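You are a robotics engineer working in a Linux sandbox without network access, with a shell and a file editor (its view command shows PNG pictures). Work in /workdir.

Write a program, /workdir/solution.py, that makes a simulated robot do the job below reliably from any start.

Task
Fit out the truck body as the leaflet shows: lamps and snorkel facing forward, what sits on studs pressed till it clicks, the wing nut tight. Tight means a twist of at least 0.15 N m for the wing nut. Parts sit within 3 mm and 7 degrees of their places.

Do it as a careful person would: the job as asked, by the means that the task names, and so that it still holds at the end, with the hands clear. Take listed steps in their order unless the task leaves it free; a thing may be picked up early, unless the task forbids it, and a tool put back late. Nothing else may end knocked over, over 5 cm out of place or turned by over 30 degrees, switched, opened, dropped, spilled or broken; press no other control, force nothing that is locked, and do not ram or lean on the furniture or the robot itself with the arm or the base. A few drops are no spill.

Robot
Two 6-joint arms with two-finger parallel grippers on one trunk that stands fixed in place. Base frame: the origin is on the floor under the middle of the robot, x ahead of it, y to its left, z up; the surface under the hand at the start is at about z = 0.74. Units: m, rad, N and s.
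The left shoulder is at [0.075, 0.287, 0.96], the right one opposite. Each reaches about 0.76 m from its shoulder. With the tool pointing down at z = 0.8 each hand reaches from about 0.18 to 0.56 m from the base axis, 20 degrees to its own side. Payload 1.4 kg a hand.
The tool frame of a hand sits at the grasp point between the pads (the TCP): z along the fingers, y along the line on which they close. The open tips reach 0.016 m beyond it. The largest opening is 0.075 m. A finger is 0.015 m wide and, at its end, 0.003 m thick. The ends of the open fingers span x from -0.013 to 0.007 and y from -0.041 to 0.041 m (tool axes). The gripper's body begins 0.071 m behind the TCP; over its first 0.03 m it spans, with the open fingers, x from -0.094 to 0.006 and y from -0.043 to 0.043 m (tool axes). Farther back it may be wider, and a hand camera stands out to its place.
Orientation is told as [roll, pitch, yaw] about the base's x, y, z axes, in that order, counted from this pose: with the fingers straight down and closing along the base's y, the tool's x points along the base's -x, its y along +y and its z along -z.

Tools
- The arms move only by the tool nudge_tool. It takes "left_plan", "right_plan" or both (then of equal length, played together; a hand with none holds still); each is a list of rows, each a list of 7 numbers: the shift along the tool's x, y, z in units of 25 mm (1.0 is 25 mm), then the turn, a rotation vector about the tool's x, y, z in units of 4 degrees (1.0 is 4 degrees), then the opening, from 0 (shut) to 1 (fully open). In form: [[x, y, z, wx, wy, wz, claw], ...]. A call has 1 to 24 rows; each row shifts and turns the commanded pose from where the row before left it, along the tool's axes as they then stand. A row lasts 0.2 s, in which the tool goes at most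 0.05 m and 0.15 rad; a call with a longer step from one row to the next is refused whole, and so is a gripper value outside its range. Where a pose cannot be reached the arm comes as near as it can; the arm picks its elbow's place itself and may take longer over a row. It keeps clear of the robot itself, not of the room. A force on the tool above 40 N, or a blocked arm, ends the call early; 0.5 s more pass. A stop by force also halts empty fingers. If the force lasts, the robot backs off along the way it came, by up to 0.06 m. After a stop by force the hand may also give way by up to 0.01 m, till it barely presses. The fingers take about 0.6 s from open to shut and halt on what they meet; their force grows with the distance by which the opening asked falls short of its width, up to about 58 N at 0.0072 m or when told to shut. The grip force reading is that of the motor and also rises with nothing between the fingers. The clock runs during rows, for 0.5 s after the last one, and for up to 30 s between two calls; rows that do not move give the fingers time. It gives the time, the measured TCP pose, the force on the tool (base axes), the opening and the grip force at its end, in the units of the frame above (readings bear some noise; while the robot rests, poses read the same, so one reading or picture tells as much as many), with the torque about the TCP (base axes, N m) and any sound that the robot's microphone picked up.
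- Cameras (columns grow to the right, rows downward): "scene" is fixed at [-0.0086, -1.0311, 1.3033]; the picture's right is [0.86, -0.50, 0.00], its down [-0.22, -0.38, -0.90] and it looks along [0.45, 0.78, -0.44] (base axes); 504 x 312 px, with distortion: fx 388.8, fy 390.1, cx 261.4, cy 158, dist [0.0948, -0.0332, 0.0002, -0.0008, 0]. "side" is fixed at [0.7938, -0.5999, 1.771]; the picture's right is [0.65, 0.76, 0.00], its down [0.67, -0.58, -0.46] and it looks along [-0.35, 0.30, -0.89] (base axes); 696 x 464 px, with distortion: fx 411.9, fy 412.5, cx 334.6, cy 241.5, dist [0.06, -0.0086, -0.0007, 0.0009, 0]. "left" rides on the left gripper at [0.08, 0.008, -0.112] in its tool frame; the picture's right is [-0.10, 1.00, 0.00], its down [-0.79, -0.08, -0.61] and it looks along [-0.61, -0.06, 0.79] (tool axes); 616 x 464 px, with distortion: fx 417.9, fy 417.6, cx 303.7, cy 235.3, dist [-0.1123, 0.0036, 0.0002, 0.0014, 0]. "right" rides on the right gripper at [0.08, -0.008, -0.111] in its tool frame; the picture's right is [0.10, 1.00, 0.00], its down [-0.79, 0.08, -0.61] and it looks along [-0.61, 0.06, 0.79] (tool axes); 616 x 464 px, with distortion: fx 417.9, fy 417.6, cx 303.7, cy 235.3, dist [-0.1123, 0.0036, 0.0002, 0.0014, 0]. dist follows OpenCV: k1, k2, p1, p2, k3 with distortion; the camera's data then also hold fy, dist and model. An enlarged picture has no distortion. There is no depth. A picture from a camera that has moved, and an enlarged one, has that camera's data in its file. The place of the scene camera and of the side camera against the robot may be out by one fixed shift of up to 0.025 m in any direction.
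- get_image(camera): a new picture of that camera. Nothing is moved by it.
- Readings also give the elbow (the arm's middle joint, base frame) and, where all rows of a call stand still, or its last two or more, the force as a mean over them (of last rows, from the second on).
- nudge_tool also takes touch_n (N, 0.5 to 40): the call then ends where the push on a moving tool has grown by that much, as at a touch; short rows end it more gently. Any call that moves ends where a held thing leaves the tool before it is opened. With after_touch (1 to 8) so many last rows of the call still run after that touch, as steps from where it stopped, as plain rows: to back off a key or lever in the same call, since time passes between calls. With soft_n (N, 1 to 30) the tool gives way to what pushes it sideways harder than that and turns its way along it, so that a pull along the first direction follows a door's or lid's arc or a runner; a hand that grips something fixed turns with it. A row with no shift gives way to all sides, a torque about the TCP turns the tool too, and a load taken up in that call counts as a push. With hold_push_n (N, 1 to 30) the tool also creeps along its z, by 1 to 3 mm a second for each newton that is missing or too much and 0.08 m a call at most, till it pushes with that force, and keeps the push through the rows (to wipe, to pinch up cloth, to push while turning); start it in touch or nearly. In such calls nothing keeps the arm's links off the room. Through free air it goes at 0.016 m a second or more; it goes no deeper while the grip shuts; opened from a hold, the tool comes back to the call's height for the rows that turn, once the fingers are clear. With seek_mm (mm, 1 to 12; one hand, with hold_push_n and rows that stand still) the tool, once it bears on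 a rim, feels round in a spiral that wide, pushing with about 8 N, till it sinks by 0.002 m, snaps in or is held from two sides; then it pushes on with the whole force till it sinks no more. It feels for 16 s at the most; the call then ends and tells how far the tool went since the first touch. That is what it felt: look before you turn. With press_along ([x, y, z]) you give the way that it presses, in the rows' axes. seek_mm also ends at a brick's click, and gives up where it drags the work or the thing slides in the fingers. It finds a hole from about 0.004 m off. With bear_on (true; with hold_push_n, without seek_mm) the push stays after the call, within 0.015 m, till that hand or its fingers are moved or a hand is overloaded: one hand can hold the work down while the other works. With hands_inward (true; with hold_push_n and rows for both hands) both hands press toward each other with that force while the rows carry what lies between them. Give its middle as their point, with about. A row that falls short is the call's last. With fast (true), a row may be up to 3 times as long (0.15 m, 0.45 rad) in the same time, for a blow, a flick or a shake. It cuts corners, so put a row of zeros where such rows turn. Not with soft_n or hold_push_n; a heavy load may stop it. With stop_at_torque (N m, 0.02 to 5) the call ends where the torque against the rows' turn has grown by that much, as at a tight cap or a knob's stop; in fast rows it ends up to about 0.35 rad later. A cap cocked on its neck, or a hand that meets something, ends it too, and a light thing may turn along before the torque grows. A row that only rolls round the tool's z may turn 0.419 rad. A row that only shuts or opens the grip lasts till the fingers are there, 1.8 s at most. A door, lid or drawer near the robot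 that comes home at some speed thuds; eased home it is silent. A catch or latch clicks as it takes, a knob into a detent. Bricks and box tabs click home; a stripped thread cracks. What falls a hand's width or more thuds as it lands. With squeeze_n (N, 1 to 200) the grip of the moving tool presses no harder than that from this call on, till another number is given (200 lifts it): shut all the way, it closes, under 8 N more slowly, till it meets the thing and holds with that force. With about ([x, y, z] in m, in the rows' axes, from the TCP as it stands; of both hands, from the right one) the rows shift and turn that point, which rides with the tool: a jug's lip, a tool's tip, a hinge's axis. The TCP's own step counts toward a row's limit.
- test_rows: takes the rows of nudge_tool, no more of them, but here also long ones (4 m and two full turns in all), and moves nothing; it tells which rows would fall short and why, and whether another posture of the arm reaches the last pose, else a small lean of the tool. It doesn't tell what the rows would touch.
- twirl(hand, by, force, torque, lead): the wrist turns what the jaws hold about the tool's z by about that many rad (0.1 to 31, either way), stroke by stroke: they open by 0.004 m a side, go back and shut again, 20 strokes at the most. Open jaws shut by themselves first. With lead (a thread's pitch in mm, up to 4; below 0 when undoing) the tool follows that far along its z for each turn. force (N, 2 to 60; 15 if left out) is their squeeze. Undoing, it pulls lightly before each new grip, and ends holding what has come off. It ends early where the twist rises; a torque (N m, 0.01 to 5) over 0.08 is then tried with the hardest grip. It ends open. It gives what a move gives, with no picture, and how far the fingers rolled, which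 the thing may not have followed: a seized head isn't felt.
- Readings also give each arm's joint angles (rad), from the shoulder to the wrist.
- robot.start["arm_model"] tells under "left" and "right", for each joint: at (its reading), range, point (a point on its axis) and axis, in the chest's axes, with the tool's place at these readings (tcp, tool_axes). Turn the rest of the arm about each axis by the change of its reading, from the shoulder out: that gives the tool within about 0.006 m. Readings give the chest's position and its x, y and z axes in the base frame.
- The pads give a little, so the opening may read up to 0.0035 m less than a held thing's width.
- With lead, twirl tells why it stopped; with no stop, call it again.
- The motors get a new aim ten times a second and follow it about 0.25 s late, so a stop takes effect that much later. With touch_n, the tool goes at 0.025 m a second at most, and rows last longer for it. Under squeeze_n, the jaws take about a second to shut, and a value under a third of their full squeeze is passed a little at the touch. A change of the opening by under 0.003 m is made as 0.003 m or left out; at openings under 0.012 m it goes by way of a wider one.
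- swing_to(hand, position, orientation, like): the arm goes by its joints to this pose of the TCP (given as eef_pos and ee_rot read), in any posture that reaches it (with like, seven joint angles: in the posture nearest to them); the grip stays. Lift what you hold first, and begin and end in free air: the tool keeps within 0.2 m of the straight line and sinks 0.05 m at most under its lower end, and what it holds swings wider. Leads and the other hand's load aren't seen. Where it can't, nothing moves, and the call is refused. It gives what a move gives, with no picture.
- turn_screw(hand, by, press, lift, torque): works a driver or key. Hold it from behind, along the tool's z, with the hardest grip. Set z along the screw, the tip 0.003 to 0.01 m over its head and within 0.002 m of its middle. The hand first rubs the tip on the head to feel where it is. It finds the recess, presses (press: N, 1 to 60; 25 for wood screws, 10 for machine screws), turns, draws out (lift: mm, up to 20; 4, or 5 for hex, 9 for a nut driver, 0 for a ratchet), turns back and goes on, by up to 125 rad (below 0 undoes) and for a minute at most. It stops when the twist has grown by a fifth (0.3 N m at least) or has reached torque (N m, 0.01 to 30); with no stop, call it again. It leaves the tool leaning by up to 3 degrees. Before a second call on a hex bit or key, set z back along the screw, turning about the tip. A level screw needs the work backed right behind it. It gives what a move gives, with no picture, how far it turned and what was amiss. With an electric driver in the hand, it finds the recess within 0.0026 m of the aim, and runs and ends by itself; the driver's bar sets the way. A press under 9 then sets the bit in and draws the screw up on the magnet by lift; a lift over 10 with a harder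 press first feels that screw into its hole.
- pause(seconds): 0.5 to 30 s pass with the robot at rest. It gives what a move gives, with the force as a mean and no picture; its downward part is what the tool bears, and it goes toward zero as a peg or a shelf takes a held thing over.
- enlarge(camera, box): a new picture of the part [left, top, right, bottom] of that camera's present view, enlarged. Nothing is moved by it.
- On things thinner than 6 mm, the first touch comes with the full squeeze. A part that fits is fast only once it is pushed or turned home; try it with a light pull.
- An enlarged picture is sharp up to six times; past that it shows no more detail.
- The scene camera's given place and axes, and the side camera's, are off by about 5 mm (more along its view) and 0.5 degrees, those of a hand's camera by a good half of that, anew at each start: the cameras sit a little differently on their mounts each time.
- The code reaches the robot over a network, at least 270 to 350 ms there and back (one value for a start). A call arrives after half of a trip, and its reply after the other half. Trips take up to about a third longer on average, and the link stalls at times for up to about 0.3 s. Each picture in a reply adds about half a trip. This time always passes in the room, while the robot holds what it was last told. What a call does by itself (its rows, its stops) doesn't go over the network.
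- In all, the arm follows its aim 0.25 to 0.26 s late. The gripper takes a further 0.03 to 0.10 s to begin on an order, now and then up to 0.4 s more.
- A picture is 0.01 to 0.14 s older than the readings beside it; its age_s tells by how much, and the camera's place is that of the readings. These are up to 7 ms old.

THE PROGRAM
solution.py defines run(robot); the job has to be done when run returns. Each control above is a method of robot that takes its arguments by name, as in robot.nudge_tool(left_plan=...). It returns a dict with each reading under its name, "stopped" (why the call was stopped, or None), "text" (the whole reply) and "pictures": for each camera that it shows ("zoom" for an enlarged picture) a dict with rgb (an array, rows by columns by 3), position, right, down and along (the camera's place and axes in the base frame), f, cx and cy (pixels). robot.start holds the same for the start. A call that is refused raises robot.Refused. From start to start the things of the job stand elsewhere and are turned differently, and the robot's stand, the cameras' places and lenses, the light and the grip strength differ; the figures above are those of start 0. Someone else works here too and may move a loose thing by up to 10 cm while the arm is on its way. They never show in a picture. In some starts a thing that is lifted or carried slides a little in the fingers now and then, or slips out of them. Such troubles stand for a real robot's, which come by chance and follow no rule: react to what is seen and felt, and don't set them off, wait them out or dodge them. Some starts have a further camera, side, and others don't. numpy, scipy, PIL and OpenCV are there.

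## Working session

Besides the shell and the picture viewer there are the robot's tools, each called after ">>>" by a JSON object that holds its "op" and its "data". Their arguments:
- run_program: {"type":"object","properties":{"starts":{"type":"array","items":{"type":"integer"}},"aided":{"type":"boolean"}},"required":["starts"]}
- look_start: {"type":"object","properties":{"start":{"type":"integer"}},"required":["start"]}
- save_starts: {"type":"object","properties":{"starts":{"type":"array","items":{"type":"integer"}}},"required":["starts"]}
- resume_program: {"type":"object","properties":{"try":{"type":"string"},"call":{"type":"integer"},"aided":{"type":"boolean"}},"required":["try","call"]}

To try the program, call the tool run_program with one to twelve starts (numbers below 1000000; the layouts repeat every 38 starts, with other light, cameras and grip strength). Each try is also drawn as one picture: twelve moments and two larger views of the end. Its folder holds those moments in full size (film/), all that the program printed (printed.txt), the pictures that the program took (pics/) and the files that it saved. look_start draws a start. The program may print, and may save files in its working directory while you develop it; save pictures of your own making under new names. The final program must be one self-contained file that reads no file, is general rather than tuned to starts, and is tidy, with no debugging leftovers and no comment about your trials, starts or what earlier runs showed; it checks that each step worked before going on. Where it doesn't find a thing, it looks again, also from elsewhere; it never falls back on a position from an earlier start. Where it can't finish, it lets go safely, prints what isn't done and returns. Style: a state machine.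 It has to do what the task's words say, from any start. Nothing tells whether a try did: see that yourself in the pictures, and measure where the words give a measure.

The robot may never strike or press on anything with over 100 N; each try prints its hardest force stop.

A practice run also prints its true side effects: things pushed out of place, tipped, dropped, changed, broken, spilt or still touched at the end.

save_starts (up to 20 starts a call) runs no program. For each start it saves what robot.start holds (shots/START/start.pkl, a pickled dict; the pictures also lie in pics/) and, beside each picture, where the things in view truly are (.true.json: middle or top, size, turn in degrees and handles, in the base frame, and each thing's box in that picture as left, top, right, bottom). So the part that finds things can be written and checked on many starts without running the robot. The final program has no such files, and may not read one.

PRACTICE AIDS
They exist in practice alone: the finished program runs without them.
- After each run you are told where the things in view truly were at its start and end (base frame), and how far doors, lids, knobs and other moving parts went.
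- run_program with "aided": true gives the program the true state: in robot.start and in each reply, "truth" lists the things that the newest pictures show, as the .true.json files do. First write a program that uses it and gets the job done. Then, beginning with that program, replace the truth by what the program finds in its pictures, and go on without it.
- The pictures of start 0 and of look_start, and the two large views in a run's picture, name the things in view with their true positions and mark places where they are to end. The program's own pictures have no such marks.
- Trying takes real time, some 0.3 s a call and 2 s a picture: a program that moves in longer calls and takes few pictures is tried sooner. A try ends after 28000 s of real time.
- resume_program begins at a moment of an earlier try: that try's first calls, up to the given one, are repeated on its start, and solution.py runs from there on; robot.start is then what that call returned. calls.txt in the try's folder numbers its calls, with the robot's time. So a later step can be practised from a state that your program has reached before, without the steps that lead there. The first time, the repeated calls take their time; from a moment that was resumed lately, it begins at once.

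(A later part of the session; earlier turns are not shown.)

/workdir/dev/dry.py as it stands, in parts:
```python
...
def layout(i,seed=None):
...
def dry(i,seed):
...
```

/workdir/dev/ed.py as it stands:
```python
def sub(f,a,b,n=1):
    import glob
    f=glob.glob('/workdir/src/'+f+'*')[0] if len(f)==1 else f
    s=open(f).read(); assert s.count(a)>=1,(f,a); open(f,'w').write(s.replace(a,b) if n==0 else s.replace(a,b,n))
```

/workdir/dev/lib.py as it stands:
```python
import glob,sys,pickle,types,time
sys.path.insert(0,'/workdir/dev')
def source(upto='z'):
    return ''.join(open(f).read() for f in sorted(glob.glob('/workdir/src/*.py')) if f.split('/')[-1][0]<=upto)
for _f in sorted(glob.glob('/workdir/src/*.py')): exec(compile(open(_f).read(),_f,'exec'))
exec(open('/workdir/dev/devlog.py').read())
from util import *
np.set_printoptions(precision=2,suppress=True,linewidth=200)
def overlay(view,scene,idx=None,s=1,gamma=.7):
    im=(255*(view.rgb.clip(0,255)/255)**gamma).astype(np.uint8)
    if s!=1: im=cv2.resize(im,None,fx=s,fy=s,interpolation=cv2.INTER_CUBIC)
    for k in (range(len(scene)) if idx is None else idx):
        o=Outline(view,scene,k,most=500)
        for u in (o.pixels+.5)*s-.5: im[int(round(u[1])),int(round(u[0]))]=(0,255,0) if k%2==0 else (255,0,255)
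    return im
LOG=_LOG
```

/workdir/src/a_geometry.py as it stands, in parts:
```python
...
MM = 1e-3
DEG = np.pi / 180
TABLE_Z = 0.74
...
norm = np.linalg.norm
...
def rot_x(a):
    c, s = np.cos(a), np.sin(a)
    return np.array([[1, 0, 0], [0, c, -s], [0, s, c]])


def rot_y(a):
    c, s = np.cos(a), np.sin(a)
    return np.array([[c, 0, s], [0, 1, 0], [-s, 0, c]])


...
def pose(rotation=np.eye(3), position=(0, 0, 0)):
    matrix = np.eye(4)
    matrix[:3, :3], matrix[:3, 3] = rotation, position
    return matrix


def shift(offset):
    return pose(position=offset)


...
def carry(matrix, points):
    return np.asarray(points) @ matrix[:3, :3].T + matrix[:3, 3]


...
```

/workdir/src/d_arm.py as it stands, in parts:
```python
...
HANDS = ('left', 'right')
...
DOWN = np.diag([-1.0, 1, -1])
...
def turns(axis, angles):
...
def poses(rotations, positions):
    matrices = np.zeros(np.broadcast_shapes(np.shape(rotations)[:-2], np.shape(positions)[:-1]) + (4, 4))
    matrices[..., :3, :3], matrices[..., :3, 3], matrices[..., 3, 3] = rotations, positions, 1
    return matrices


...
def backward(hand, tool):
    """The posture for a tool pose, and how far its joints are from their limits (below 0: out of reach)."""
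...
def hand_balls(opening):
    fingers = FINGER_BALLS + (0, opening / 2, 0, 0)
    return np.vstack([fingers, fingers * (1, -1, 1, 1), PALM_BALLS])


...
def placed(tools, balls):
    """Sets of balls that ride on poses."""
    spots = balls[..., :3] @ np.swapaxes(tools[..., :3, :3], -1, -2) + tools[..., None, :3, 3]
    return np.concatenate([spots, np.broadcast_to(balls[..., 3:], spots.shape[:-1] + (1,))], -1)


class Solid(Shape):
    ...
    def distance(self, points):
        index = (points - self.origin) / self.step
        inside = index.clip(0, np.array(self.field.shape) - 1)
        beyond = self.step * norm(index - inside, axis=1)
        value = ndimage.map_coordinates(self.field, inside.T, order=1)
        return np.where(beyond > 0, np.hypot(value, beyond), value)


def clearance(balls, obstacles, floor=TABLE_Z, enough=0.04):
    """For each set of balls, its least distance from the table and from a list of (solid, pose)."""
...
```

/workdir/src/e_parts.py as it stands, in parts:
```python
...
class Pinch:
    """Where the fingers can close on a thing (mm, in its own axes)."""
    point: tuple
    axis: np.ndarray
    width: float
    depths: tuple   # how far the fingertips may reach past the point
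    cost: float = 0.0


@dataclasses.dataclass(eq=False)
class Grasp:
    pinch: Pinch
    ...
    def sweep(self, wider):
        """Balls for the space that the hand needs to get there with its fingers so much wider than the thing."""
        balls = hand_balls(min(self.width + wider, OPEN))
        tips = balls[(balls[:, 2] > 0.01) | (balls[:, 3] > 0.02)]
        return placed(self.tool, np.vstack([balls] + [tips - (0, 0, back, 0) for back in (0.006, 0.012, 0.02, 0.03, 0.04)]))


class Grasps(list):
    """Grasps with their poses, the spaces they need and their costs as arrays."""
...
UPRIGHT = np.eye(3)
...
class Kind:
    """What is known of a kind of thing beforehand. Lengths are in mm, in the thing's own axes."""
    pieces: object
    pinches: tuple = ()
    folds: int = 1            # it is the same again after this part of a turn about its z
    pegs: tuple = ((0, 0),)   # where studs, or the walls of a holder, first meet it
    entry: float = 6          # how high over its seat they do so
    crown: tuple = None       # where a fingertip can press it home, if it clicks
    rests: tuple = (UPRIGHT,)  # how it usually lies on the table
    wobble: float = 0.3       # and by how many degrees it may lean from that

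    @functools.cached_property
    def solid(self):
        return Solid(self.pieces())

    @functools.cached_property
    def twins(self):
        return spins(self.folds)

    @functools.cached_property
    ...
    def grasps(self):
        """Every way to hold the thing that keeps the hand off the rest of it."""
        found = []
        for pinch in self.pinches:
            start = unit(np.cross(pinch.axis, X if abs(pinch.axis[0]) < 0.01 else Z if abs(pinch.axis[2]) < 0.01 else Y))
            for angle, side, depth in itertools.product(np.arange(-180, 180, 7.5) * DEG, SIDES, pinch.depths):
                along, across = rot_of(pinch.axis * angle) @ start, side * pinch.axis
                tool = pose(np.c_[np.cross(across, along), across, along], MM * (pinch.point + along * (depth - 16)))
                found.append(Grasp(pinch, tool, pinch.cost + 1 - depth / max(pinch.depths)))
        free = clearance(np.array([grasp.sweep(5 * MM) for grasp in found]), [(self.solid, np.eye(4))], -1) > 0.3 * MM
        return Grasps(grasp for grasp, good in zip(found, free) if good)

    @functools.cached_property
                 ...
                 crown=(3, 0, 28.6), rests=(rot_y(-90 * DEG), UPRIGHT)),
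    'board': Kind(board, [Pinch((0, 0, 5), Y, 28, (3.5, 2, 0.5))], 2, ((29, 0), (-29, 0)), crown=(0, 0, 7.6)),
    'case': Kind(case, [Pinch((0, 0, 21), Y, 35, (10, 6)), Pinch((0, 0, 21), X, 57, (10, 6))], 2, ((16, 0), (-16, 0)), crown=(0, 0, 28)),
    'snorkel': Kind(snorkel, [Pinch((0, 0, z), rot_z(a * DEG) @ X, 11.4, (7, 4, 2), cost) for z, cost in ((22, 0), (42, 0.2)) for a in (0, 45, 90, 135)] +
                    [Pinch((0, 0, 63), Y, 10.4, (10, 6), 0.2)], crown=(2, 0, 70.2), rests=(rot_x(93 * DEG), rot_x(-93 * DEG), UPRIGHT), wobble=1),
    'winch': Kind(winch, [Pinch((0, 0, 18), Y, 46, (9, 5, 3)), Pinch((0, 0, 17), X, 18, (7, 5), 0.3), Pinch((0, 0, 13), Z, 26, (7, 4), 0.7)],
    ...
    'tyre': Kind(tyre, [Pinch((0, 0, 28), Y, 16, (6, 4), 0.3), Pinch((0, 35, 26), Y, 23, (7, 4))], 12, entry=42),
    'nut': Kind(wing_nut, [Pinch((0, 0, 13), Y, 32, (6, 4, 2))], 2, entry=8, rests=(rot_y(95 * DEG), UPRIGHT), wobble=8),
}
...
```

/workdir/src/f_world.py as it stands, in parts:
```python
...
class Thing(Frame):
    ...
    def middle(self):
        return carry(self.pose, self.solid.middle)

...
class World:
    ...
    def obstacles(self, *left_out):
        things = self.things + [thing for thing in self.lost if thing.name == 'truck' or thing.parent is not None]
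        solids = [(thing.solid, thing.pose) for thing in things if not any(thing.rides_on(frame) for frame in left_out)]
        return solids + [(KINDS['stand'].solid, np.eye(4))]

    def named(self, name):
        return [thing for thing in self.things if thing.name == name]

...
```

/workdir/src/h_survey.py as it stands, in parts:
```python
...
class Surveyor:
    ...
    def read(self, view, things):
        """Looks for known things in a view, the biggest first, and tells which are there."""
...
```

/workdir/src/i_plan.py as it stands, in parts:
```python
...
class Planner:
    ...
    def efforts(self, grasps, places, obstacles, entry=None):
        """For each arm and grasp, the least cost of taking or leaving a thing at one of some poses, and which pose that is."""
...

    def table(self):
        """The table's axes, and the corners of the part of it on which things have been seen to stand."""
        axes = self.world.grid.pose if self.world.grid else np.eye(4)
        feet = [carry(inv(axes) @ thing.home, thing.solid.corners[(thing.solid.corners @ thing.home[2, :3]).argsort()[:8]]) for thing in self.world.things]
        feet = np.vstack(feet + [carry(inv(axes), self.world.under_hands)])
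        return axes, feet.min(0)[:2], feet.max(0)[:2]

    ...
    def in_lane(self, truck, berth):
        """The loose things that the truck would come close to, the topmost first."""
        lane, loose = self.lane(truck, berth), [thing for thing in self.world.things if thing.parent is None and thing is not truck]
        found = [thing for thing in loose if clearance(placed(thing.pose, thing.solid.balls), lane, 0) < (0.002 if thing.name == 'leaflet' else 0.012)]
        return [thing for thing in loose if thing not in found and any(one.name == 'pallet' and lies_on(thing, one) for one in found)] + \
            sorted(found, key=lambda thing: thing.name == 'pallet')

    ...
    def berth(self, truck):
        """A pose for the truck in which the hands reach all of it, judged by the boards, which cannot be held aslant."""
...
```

```bash
cd /workdir; export OMP_NUM_THREADS=1; cat > dev/t23.py <<'E'
exec(open('/workdir/dev/dry.py').read().split("if __name__")[0])
for i in range(int(sys.argv[1]),38,2):
    W=layout(i,int(sys.argv[2]));P=Planner(W);T=W.named('truck')[0];B=P.berth(T);out=''
    for t in W.things:
        if t.name in('truck','leaflet','pallet'): continue
        def c(obs): return (P.efforts(t.kind.grasps,t.pose@t.kind.twins,obs)[0]+t.kind.grasps.costs).min()
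        a=c(W.obstacles(t))
        if a>2.2:
            fixed=[(x.solid,x.pose) for x in W.named('leaflet')]+W.obstacles()[-1:]
            out+=f' | {t.name} {t.middle[:2]} {a:.1f} bare {c([(T.solid,T.pose)]+fixed):.1f} berth {c([(T.solid,B)]+fixed):.1f} none {c(fixed):.1f}'
    print(i,T.pose[:2,3],B[:2,3] if B is not T.pose else '',len(P.in_lane(T,B)),'P'*any(t.name=='pallet' for t in P.in_lane(T,B)),out,flush=True)
E
(python dev/t23.py 0 0 > tmp/d0.txt 2>&1 & python dev/t23.py 1 0 > tmp/d1.txt 2>&1; wait); sort -n tmp/d0.txt tmp/d1.txt | cut -c1-330
```

```text
0 [ 0.56 -0.13] [ 0.46 -0.2 ] 3  
1 [ 0.47 -0.15]  0   | lamp [ 0.62 -0.21] inf bare inf berth inf none 0.8 | cooler [ 0.63 -0.01] inf bare inf berth inf none 0.4
2 [ 0.41 -0.04]  0   | lamp [ 0.25 -0.13] inf bare inf berth inf none 0.3 | board [0.21 0.04] inf bare inf berth inf none inf | board [0.26 0.06] inf bare inf berth inf none 0.4
3 [ 0.52 -0.15] [ 0.46 -0.12] 6 P 
4 [ 0.57 -0.15] [ 0.42 -0.16] 7 P  | lamp [ 0.72 -0.35] inf bare inf berth 1.2 none 1.2
5 [ 0.51 -0.02]  0  
6 [0.58 0.07] [ 0.44 -0.16] 8   | tyre [0.76 0.41] inf bare inf berth inf none inf
7 [ 0.56 -0.01] [0.42 0.04] 6 P 
8 [0.52 0.01] [0.46 0.08] 3  
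9 [ 0.49 -0.04]  0  
10 [ 0.57 -0.1 ] [ 0.42 -0.16] 8 P  | snorkel [ 0.77 -0.39] inf bare inf berth inf none inf
11 [ 0.54 -0.14] [ 0.42 -0.2 ] 3   | board [ 0.21 -0.03] inf bare inf berth inf none inf
12 [ 0.5  -0.17]  0   | bull bar [ 0.27 -0.34] 2.3 bare 2.3 berth 2.3 none 2.3
13 [ 0.44 -0.14]  0   | board [ 0.23 -0.04] inf bare inf berth inf none inf
14 [ 0.47 -0.25]  0   | lamp [ 0.25 -0.17] 2.5 bare 2.5 berth 2.5 none 0.3 | winch [ 0.62 -0.3 ] inf bare inf berth inf none 1.2
15 [ 0.53 -0.03] [ 0.44 -0.08] 4 P 
16 [ 0.56 -0.1 ] [ 0.46 -0.12] 2  
17 [ 0.47 -0.2 ]  1   | lamp [ 0.63 -0.3 ] inf bare inf berth inf none 1.1
18 [ 0.57 -0.15] [ 0.42 -0.16] 6 P  | tyre [0.77 0.29] inf bare inf berth inf none inf | lamp [ 0.7  -0.39] inf bare inf berth inf none 2.1 | cooler [0.75 0.11] inf bare inf berth inf none inf
19 [ 0.41 -0.05]  0   | lamp [ 0.22 -0.2 ] inf bare inf berth inf none 0.6 | lamp [ 0.22 -0.09] inf bare inf berth inf none 1.4 | board [0.21 0.12] inf bare inf berth inf none inf | case [ 0.24 -0.02] inf bare inf berth inf none 0.0
20 [ 0.64 -0.12] [ 0.42 -0.2 ] 8 P 
21 [ 0.62 -0.02] [0.46 0.08] 7 P 
22 [ 0.53 -0.14] [ 0.44 -0.2 ] 6 P  | lamp [ 0.68 -0.37] 2.3 bare 1.2 berth 2.1 none 1.2
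23 [ 0.52 -0.1 ]  0   | fuel can [0.66 0.01] inf bare inf berth inf none 0.6 | lamp [ 0.66 -0.05] inf bare inf berth inf none 1.5 | lamp [ 0.66 -0.14] inf bare inf berth inf none 0.9
24 [ 0.54 -0.21] [ 0.42 -0.2 ] 10 P 
25 [ 0.62 -0.13] [ 0.46 -0.16] 7 P 
26 [ 0.42 -0.17]  0   | lamp [ 0.28 -0.15] inf bare inf berth inf none 0.2 | board [0.23 0.04] inf bare inf berth inf none inf | snorkel [ 0.57 -0.2 ] inf bare inf berth inf none 0.5
27 [ 0.54 -0.2 ] [ 0.46 -0.2 ] 7 P 
28 [ 0.55 -0.14] [ 0.44 -0.12] 7 P 
29 [ 0.5  -0.23] [ 0.42 -0.2 ] 6 P  | nut [0.66 0.21] inf bare inf berth inf none inf
30 [ 0.53 -0.2 ]  0  
31 [ 0.52 -0.04]  0   | nut [0.73 0.17] inf bare inf berth inf none inf
32 [ 0.47 -0.15]  0   | bull bar [ 0.21 -0.34] inf bare inf berth inf none inf
33 [ 0.6  -0.11] [ 0.44 -0.16] 7 P 
34 [0.67 0.04] [0.42 0.08] 10 P 
35 [ 0.47 -0.05]  1   | snorkel [ 0.6  -0.25] inf bare inf berth inf none 0.8
36 [ 0.42 -0.08]  0   | water can [0.18 0.25] 2.9 bare 2.9 berth 2.9 none 0.9 | lamp [ 0.57 -0.03] inf bare inf berth inf none 0.9 | lamp [ 0.21 -0.08] inf bare inf berth inf none 0.6 | board [0.23 0.02] inf bare inf berth inf none 0.8
37 [ 0.53 -0.11]  0   | lamp [ 0.69 -0.01] inf bare inf berth inf none inf | nut [0.72 0.17] inf bare inf berth inf none inf
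```

```bash
cd /workdir; export OMP_NUM_THREADS=1; python - <<'E'
exec(open('dev/ed.py').read())
sub('e',"""    cost: float = 0.0

    @property
    def width""","""    cost: float = 0.0
    rough: bool = False  # the pads do not lie flat on the thing, which may turn between them

    @property
    def width""")
sub('e',"""        free = clearance(np.array([grasp.sweep(5 * MM) for grasp in found]), [(self.solid, np.eye(4))], -1) > 0.3 * MM
        return Grasps(grasp for grasp, good in zip(found, free) if good)
""","""        return self.fitting(found)

    def fitting(self, grasps):
        free = clearance(np.array([grasp.sweep(5 * MM) for grasp in grasps], np.float32), [(self.solid, np.eye(4))], -1) > 0.3 * MM
        return Grasps(grasp for grasp, good in zip(grasps, free) if good)

    def rough_grasps(self, place, feasible):
        \"\"\"Ways to get hold of the thing at a pose from any side, among the tool poses that pass a test.\"\"\"
        ways = np.radians(list(itertools.product(range(0, 360, 15), (0, 12, -12, 24, -24), range(-56, 57, 8))))
        rotations = place[:3, :3].T @ turns(2, ways[:, 0]) @ turns(0, ways[:, 1]) @ turns(1, ways[:, 2]) @ DOWN
        points = np.unique(carry(self.twins, [pinch.point for pinch in self.pinches] + list(self.ends)).reshape(-1, 3).round(), axis=0)
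        tools = np.array([poses(rotations, MM * (point + rotations[..., 2] * (depth - 16))) for point in points for depth in (6, 2)]).reshape(-1, 4, 4)
        tools = tools[feasible(place @ tools)]
        across = np.arange(-34, 35)
        pad = MM * np.array([(x, y, z, 0) for y in across for x in (-5, 0, 5) for z in (6, 11, 15)])
        depths = self.solid.distance(placed(tools, pad)[..., :3].reshape(-1, 3)).reshape(len(tools), len(across), 9)
        found = []
        for tool, free in zip(tools, depths.min(2) > 0):
            low, high = across[free & (across <= 0)].max(initial=-99), across[free & (across >= 0)].min(initial=99)
            if 4 < high - low < 64:
                point = carry(tool, MM * np.array([0, (low + high) / 2, 12]))
                pinch, slant = Pinch(point / MM, tool[:3, 1], high - low - 1, ()), abs(place[2, :3] @ tool[:3, 1])
                found.append(Grasp(pinch, tool @ shift(MM * Y * (low + high) / 2), 2 * slant + norm(point - self.solid.middle) / 0.05, True))
        return self.fitting(found) if found else []
""")
sub('e',"    wobble: float = 0.3       # and by how many degrees it may lean from that\n","    wobble: float = 0.3       # and by how many degrees it may lean from that\n    ends: tuple = ()          # more points at which it can be got hold of\n")
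sub('e',"2, ((29, 0), (-29, 0)), crown=(0, 0, 7.6))","2, ((29, 0), (-29, 0)), crown=(0, 0, 7.6), ends=((25, 0, 5),))")
sub('e',"rot_x(-93 * DEG), UPRIGHT), wobble=1)","rot_x(-93 * DEG), UPRIGHT), wobble=1, ends=((0, 0, 6),))")
sub('e',"""    'nut': Kind(wing_nut, [Pinch((0, 0, 13), Y, 32, (6, 4, 2))], 2, entry=8, rests=(rot_y(95 * DEG), UPRIGHT), wobble=8),""",
"""    'nut': Kind(wing_nut, [Pinch((0, 0, 13), Y, 32, (6, 4, 2))], 2, entry=8, rests=(rot_y(95 * DEG), UPRIGHT), wobble=8, ends=((0, 0, 6),)),""")
sub('e',"carry(self.twins, [pinch.point for pinch in self.pinches] + list(self.ends)).reshape(-1, 3).round()","np.vstack([carry(twin, [pinch.point for pinch in self.pinches] + list(self.ends)) for twin in self.twins]).round()")
sub('i',"""    def table(self):""","""    def rough_grasps(self, thing):
        def feasible(tools):
            low = placed(tools, hand_balls(0.02)[::3]) @ (0, 0, 1, -1)
            return (low.min(1) > TABLE_Z - 3 * MM) & (np.max([backward(hand, tools)[1] for hand in HANDS], 0) > -0.1)
        return thing.kind.rough_grasps(thing.pose, feasible)

    def table(self):""")
E
cat > dev/t23.py <<'E'
exec(open('/workdir/dev/dry.py').read().split("if __name__")[0])
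for i in [1,2,4,6,10,11,13,14,17,18,19,22,23,26,29,31,32,35,36,37][int(sys.argv[1])::2]:
    W=layout(i,int(sys.argv[2]));P=Planner(W);T=W.named('truck')[0];out=''
    for t in W.things:
        if t.name in('truck','leaflet','pallet'): continue
        a=(P.efforts(t.kind.grasps,t.pose@t.kind.twins,W.obstacles(t))[0]+t.kind.grasps.costs).min()
        if a>2.2:
            t0=time.time();G=P.rough_grasps(t)
            def c(obs): return (P.efforts(G,t.pose[None],obs)[0]+G.costs).min() if G else 99
            fixed=[(x.solid,x.pose) for x in W.named('leaflet')]+W.obstacles()[-1:]
            out+=f' | {t.name} {t.middle[:2]} {a:.1f} R{len(G)} {c(W.obstacles(t)):.1f} {time.time()-t0:.0f}s'
            if c(W.obstacles(t))>9: out+=f' none {c(fixed):.1f} nolf {c(fixed[-1:]):.1f} '+' '.join(f'{c([(T.solid,pose(T.pose[:3,:3],(x,T.pose[1,3],TABLE_Z)))]+fixed):.1f}' for x in (.38,.42,.46))
    print(i,T.pose[:2,3],out,flush=True)
E
(python dev/t23.py 0 0 > tmp/d0.txt 2>&1 & python dev/t23.py 1 0 > tmp/d1.txt 2>&1; wait); sort -n tmp/d0.txt tmp/d1.txt | cut -c1-330
```

```text
1 [ 0.47 -0.15]  | lamp [ 0.62 -0.21] inf R1926 inf 1s none 0.2 nolf 0.2 0.3 0.4 inf | cooler [ 0.63 -0.01] inf R360 inf 0s none 0.6 nolf 0.6 0.6 0.6 1.6
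2 [ 0.41 -0.04]  | lamp [ 0.25 -0.13] inf R6990 0.8 3s | board [0.21 0.04] inf R2646 inf 4s none 0.5 nolf 0.5 inf 2.7 1.0 | board [0.26 0.06] inf R2627 0.9 4s
4 [ 0.57 -0.15]  | lamp [ 0.72 -0.35] inf R496 inf 0s none 0.5 nolf 0.5 0.5 0.5 0.6
6 [0.58 0.07]  | tyre [0.76 0.41] inf R73 1.8 0s
10 [ 0.57 -0.1 ]  | snorkel [ 0.77 -0.39] inf R108 inf 0s none 2.1 nolf 2.1 2.1 2.1 inf
11 [ 0.54 -0.14]  | board [ 0.21 -0.03] inf R2754 1.9 4s
13 [ 0.44 -0.14]  | board [ 0.23 -0.04] inf R2638 1.8 4s
14 [ 0.47 -0.25]  | lamp [ 0.25 -0.17] 2.5 R6590 0.1 3s | winch [ 0.62 -0.3 ] inf R2001 inf 1s none 0.2 nolf 0.2 0.2 0.7 inf
17 [ 0.47 -0.2 ]  | lamp [ 0.63 -0.3 ] inf R1817 1.3 1s
18 [ 0.57 -0.15]  | tyre [0.77 0.29] inf R66 1.9 0s | lamp [ 0.7  -0.39] inf R600 1.2 0s | cooler [0.75 0.11] inf R18 1.6 0s
19 [ 0.41 -0.05]  | lamp [ 0.22 -0.2 ] inf R6450 inf 3s none 0.1 nolf 0.1 inf inf 0.1 | lamp [ 0.22 -0.09] inf R7334 2.6 4s | board [0.21 0.12] inf R2613 3.1 3s | case [ 0.24 -0.02] inf R1643 1.6 1s
22 [ 0.53 -0.14]  | lamp [ 0.68 -0.37] 2.3 R1027 inf 1s none 0.4 nolf 0.4 0.4 0.4 0.4
23 [ 0.52 -0.1 ]  | fuel can [0.66 0.01] inf R633 inf 0s none 0.5 nolf 0.5 0.5 0.8 1.3 | lamp [ 0.66 -0.05] inf R716 inf 0s none 0.4 nolf 0.4 0.5 0.5 inf | lamp [ 0.66 -0.14] inf R952 inf 0s none 0.3 nolf 0.3 0.4 0.5 1.7
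26 [ 0.42 -0.17]  | lamp [ 0.28 -0.15] inf R6692 0.6 4s | board [0.23 0.04] inf R2615 1.3 3s | snorkel [ 0.57 -0.2 ] inf R1513 0.9 1s
29 [ 0.5  -0.23]  | nut [0.66 0.21] inf R357 0.8 0s
31 [ 0.52 -0.04]  | nut [0.73 0.17] inf R88 inf 0s none 1.4 nolf 1.4 1.4 1.4 inf
32 [ 0.47 -0.15]  | bull bar [ 0.21 -0.34] inf R3160 1.3 5s
35 [ 0.47 -0.05]  | snorkel [ 0.6  -0.25] inf R1331 0.9 1s
36 [ 0.42 -0.08]  | water can [0.18 0.25] 2.9 R6071 0.4 3s | lamp [ 0.57 -0.03] inf R2425 inf 1s none 0.2 nolf 0.2 0.3 1.6 inf | lamp [ 0.21 -0.08] inf R7452 2.4 3s | board [0.23 0.02] inf R2638 1.7 3s
37 [ 0.53 -0.11]  | lamp [ 0.69 -0.01] inf R283 inf 0s none 1.5 nolf 1.5 1.5 inf inf | nut [0.72 0.17] inf R111 1.1 0s
```

```bash
cd /workdir; wc -l src/*.py; ls dev; cat build.py
```

```text
   192 src/a_geometry.py
   213 src/b_shapes.py
   378 src/c_vision.py
   169 src/d_arm.py
   182 src/e_parts.py
   343 src/f_world.py
   233 src/g_motion.py
   278 src/h_survey.py
   227 src/i_plan.py
   291 src/j_hands.py
   155 src/k_job.py
  2661 total
ba.py
chk.py
data.py
devlog.py
dry.py
e10.py
e11.py
e12.py
e13.py
e14.py
e20.py
e21.py
e5.py
e6.py
e7.py
e8.py
e9.py
ed.py
errfit.py
exp1.py
exp2.py
exp3.py
exp4.py
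fixedcal.py
g.sh
h_close.py
h_drag.py
h_self.py
h_self2.py
init0.py
k0.py
lay.py
lib.py
mk_fingers.py
mk_layouts.py
reach.py
run_ba.py
sh.py
show.py
survey.py
survey2.py
survey3.py
survey4.py
t1.py
t10.py
t11.py
t12.py
t13.py
t14.py
t15.py
t16.py
t17.py
t18.py
t19.py
t2.py
t20.py
t21.py
t22.py
t23.py
t3.py
t4.py
t5.py
t6.py
t7.py
t8.py
t9.py
tri.py
util.py
"""python build.py [harness.py] [checkpoint.z]: dev build;  python build.py final : stripped build"""
import sys,glob,base64
text=''.join(open(f).read() for f in sorted(glob.glob('/workdir/src/*.py')))
if sys.argv[1:]==['final']: text=''.join(l for l in text.splitlines(True) if not l.rstrip().endswith('# dev'))
else:
    text+=open('/workdir/dev/devlog.py').read()+''.join('\n\n'+open('/workdir/dev/'+f).read() for f in sys.argv[1:] if f.endswith('.py'))
    text+=''.join('\nRESUME = %r\n'%base64.b64encode(open(f,'rb').read()) for f in sys.argv[1:] if f.endswith('.z'))
    text+=''.join('\n'+f+'\n' for f in sys.argv[1:] if '=' in f)
compile(text,'solution.py','exec');open('/workdir/solution.py','w').write(text);print(len(text.splitlines()),'lines')
```

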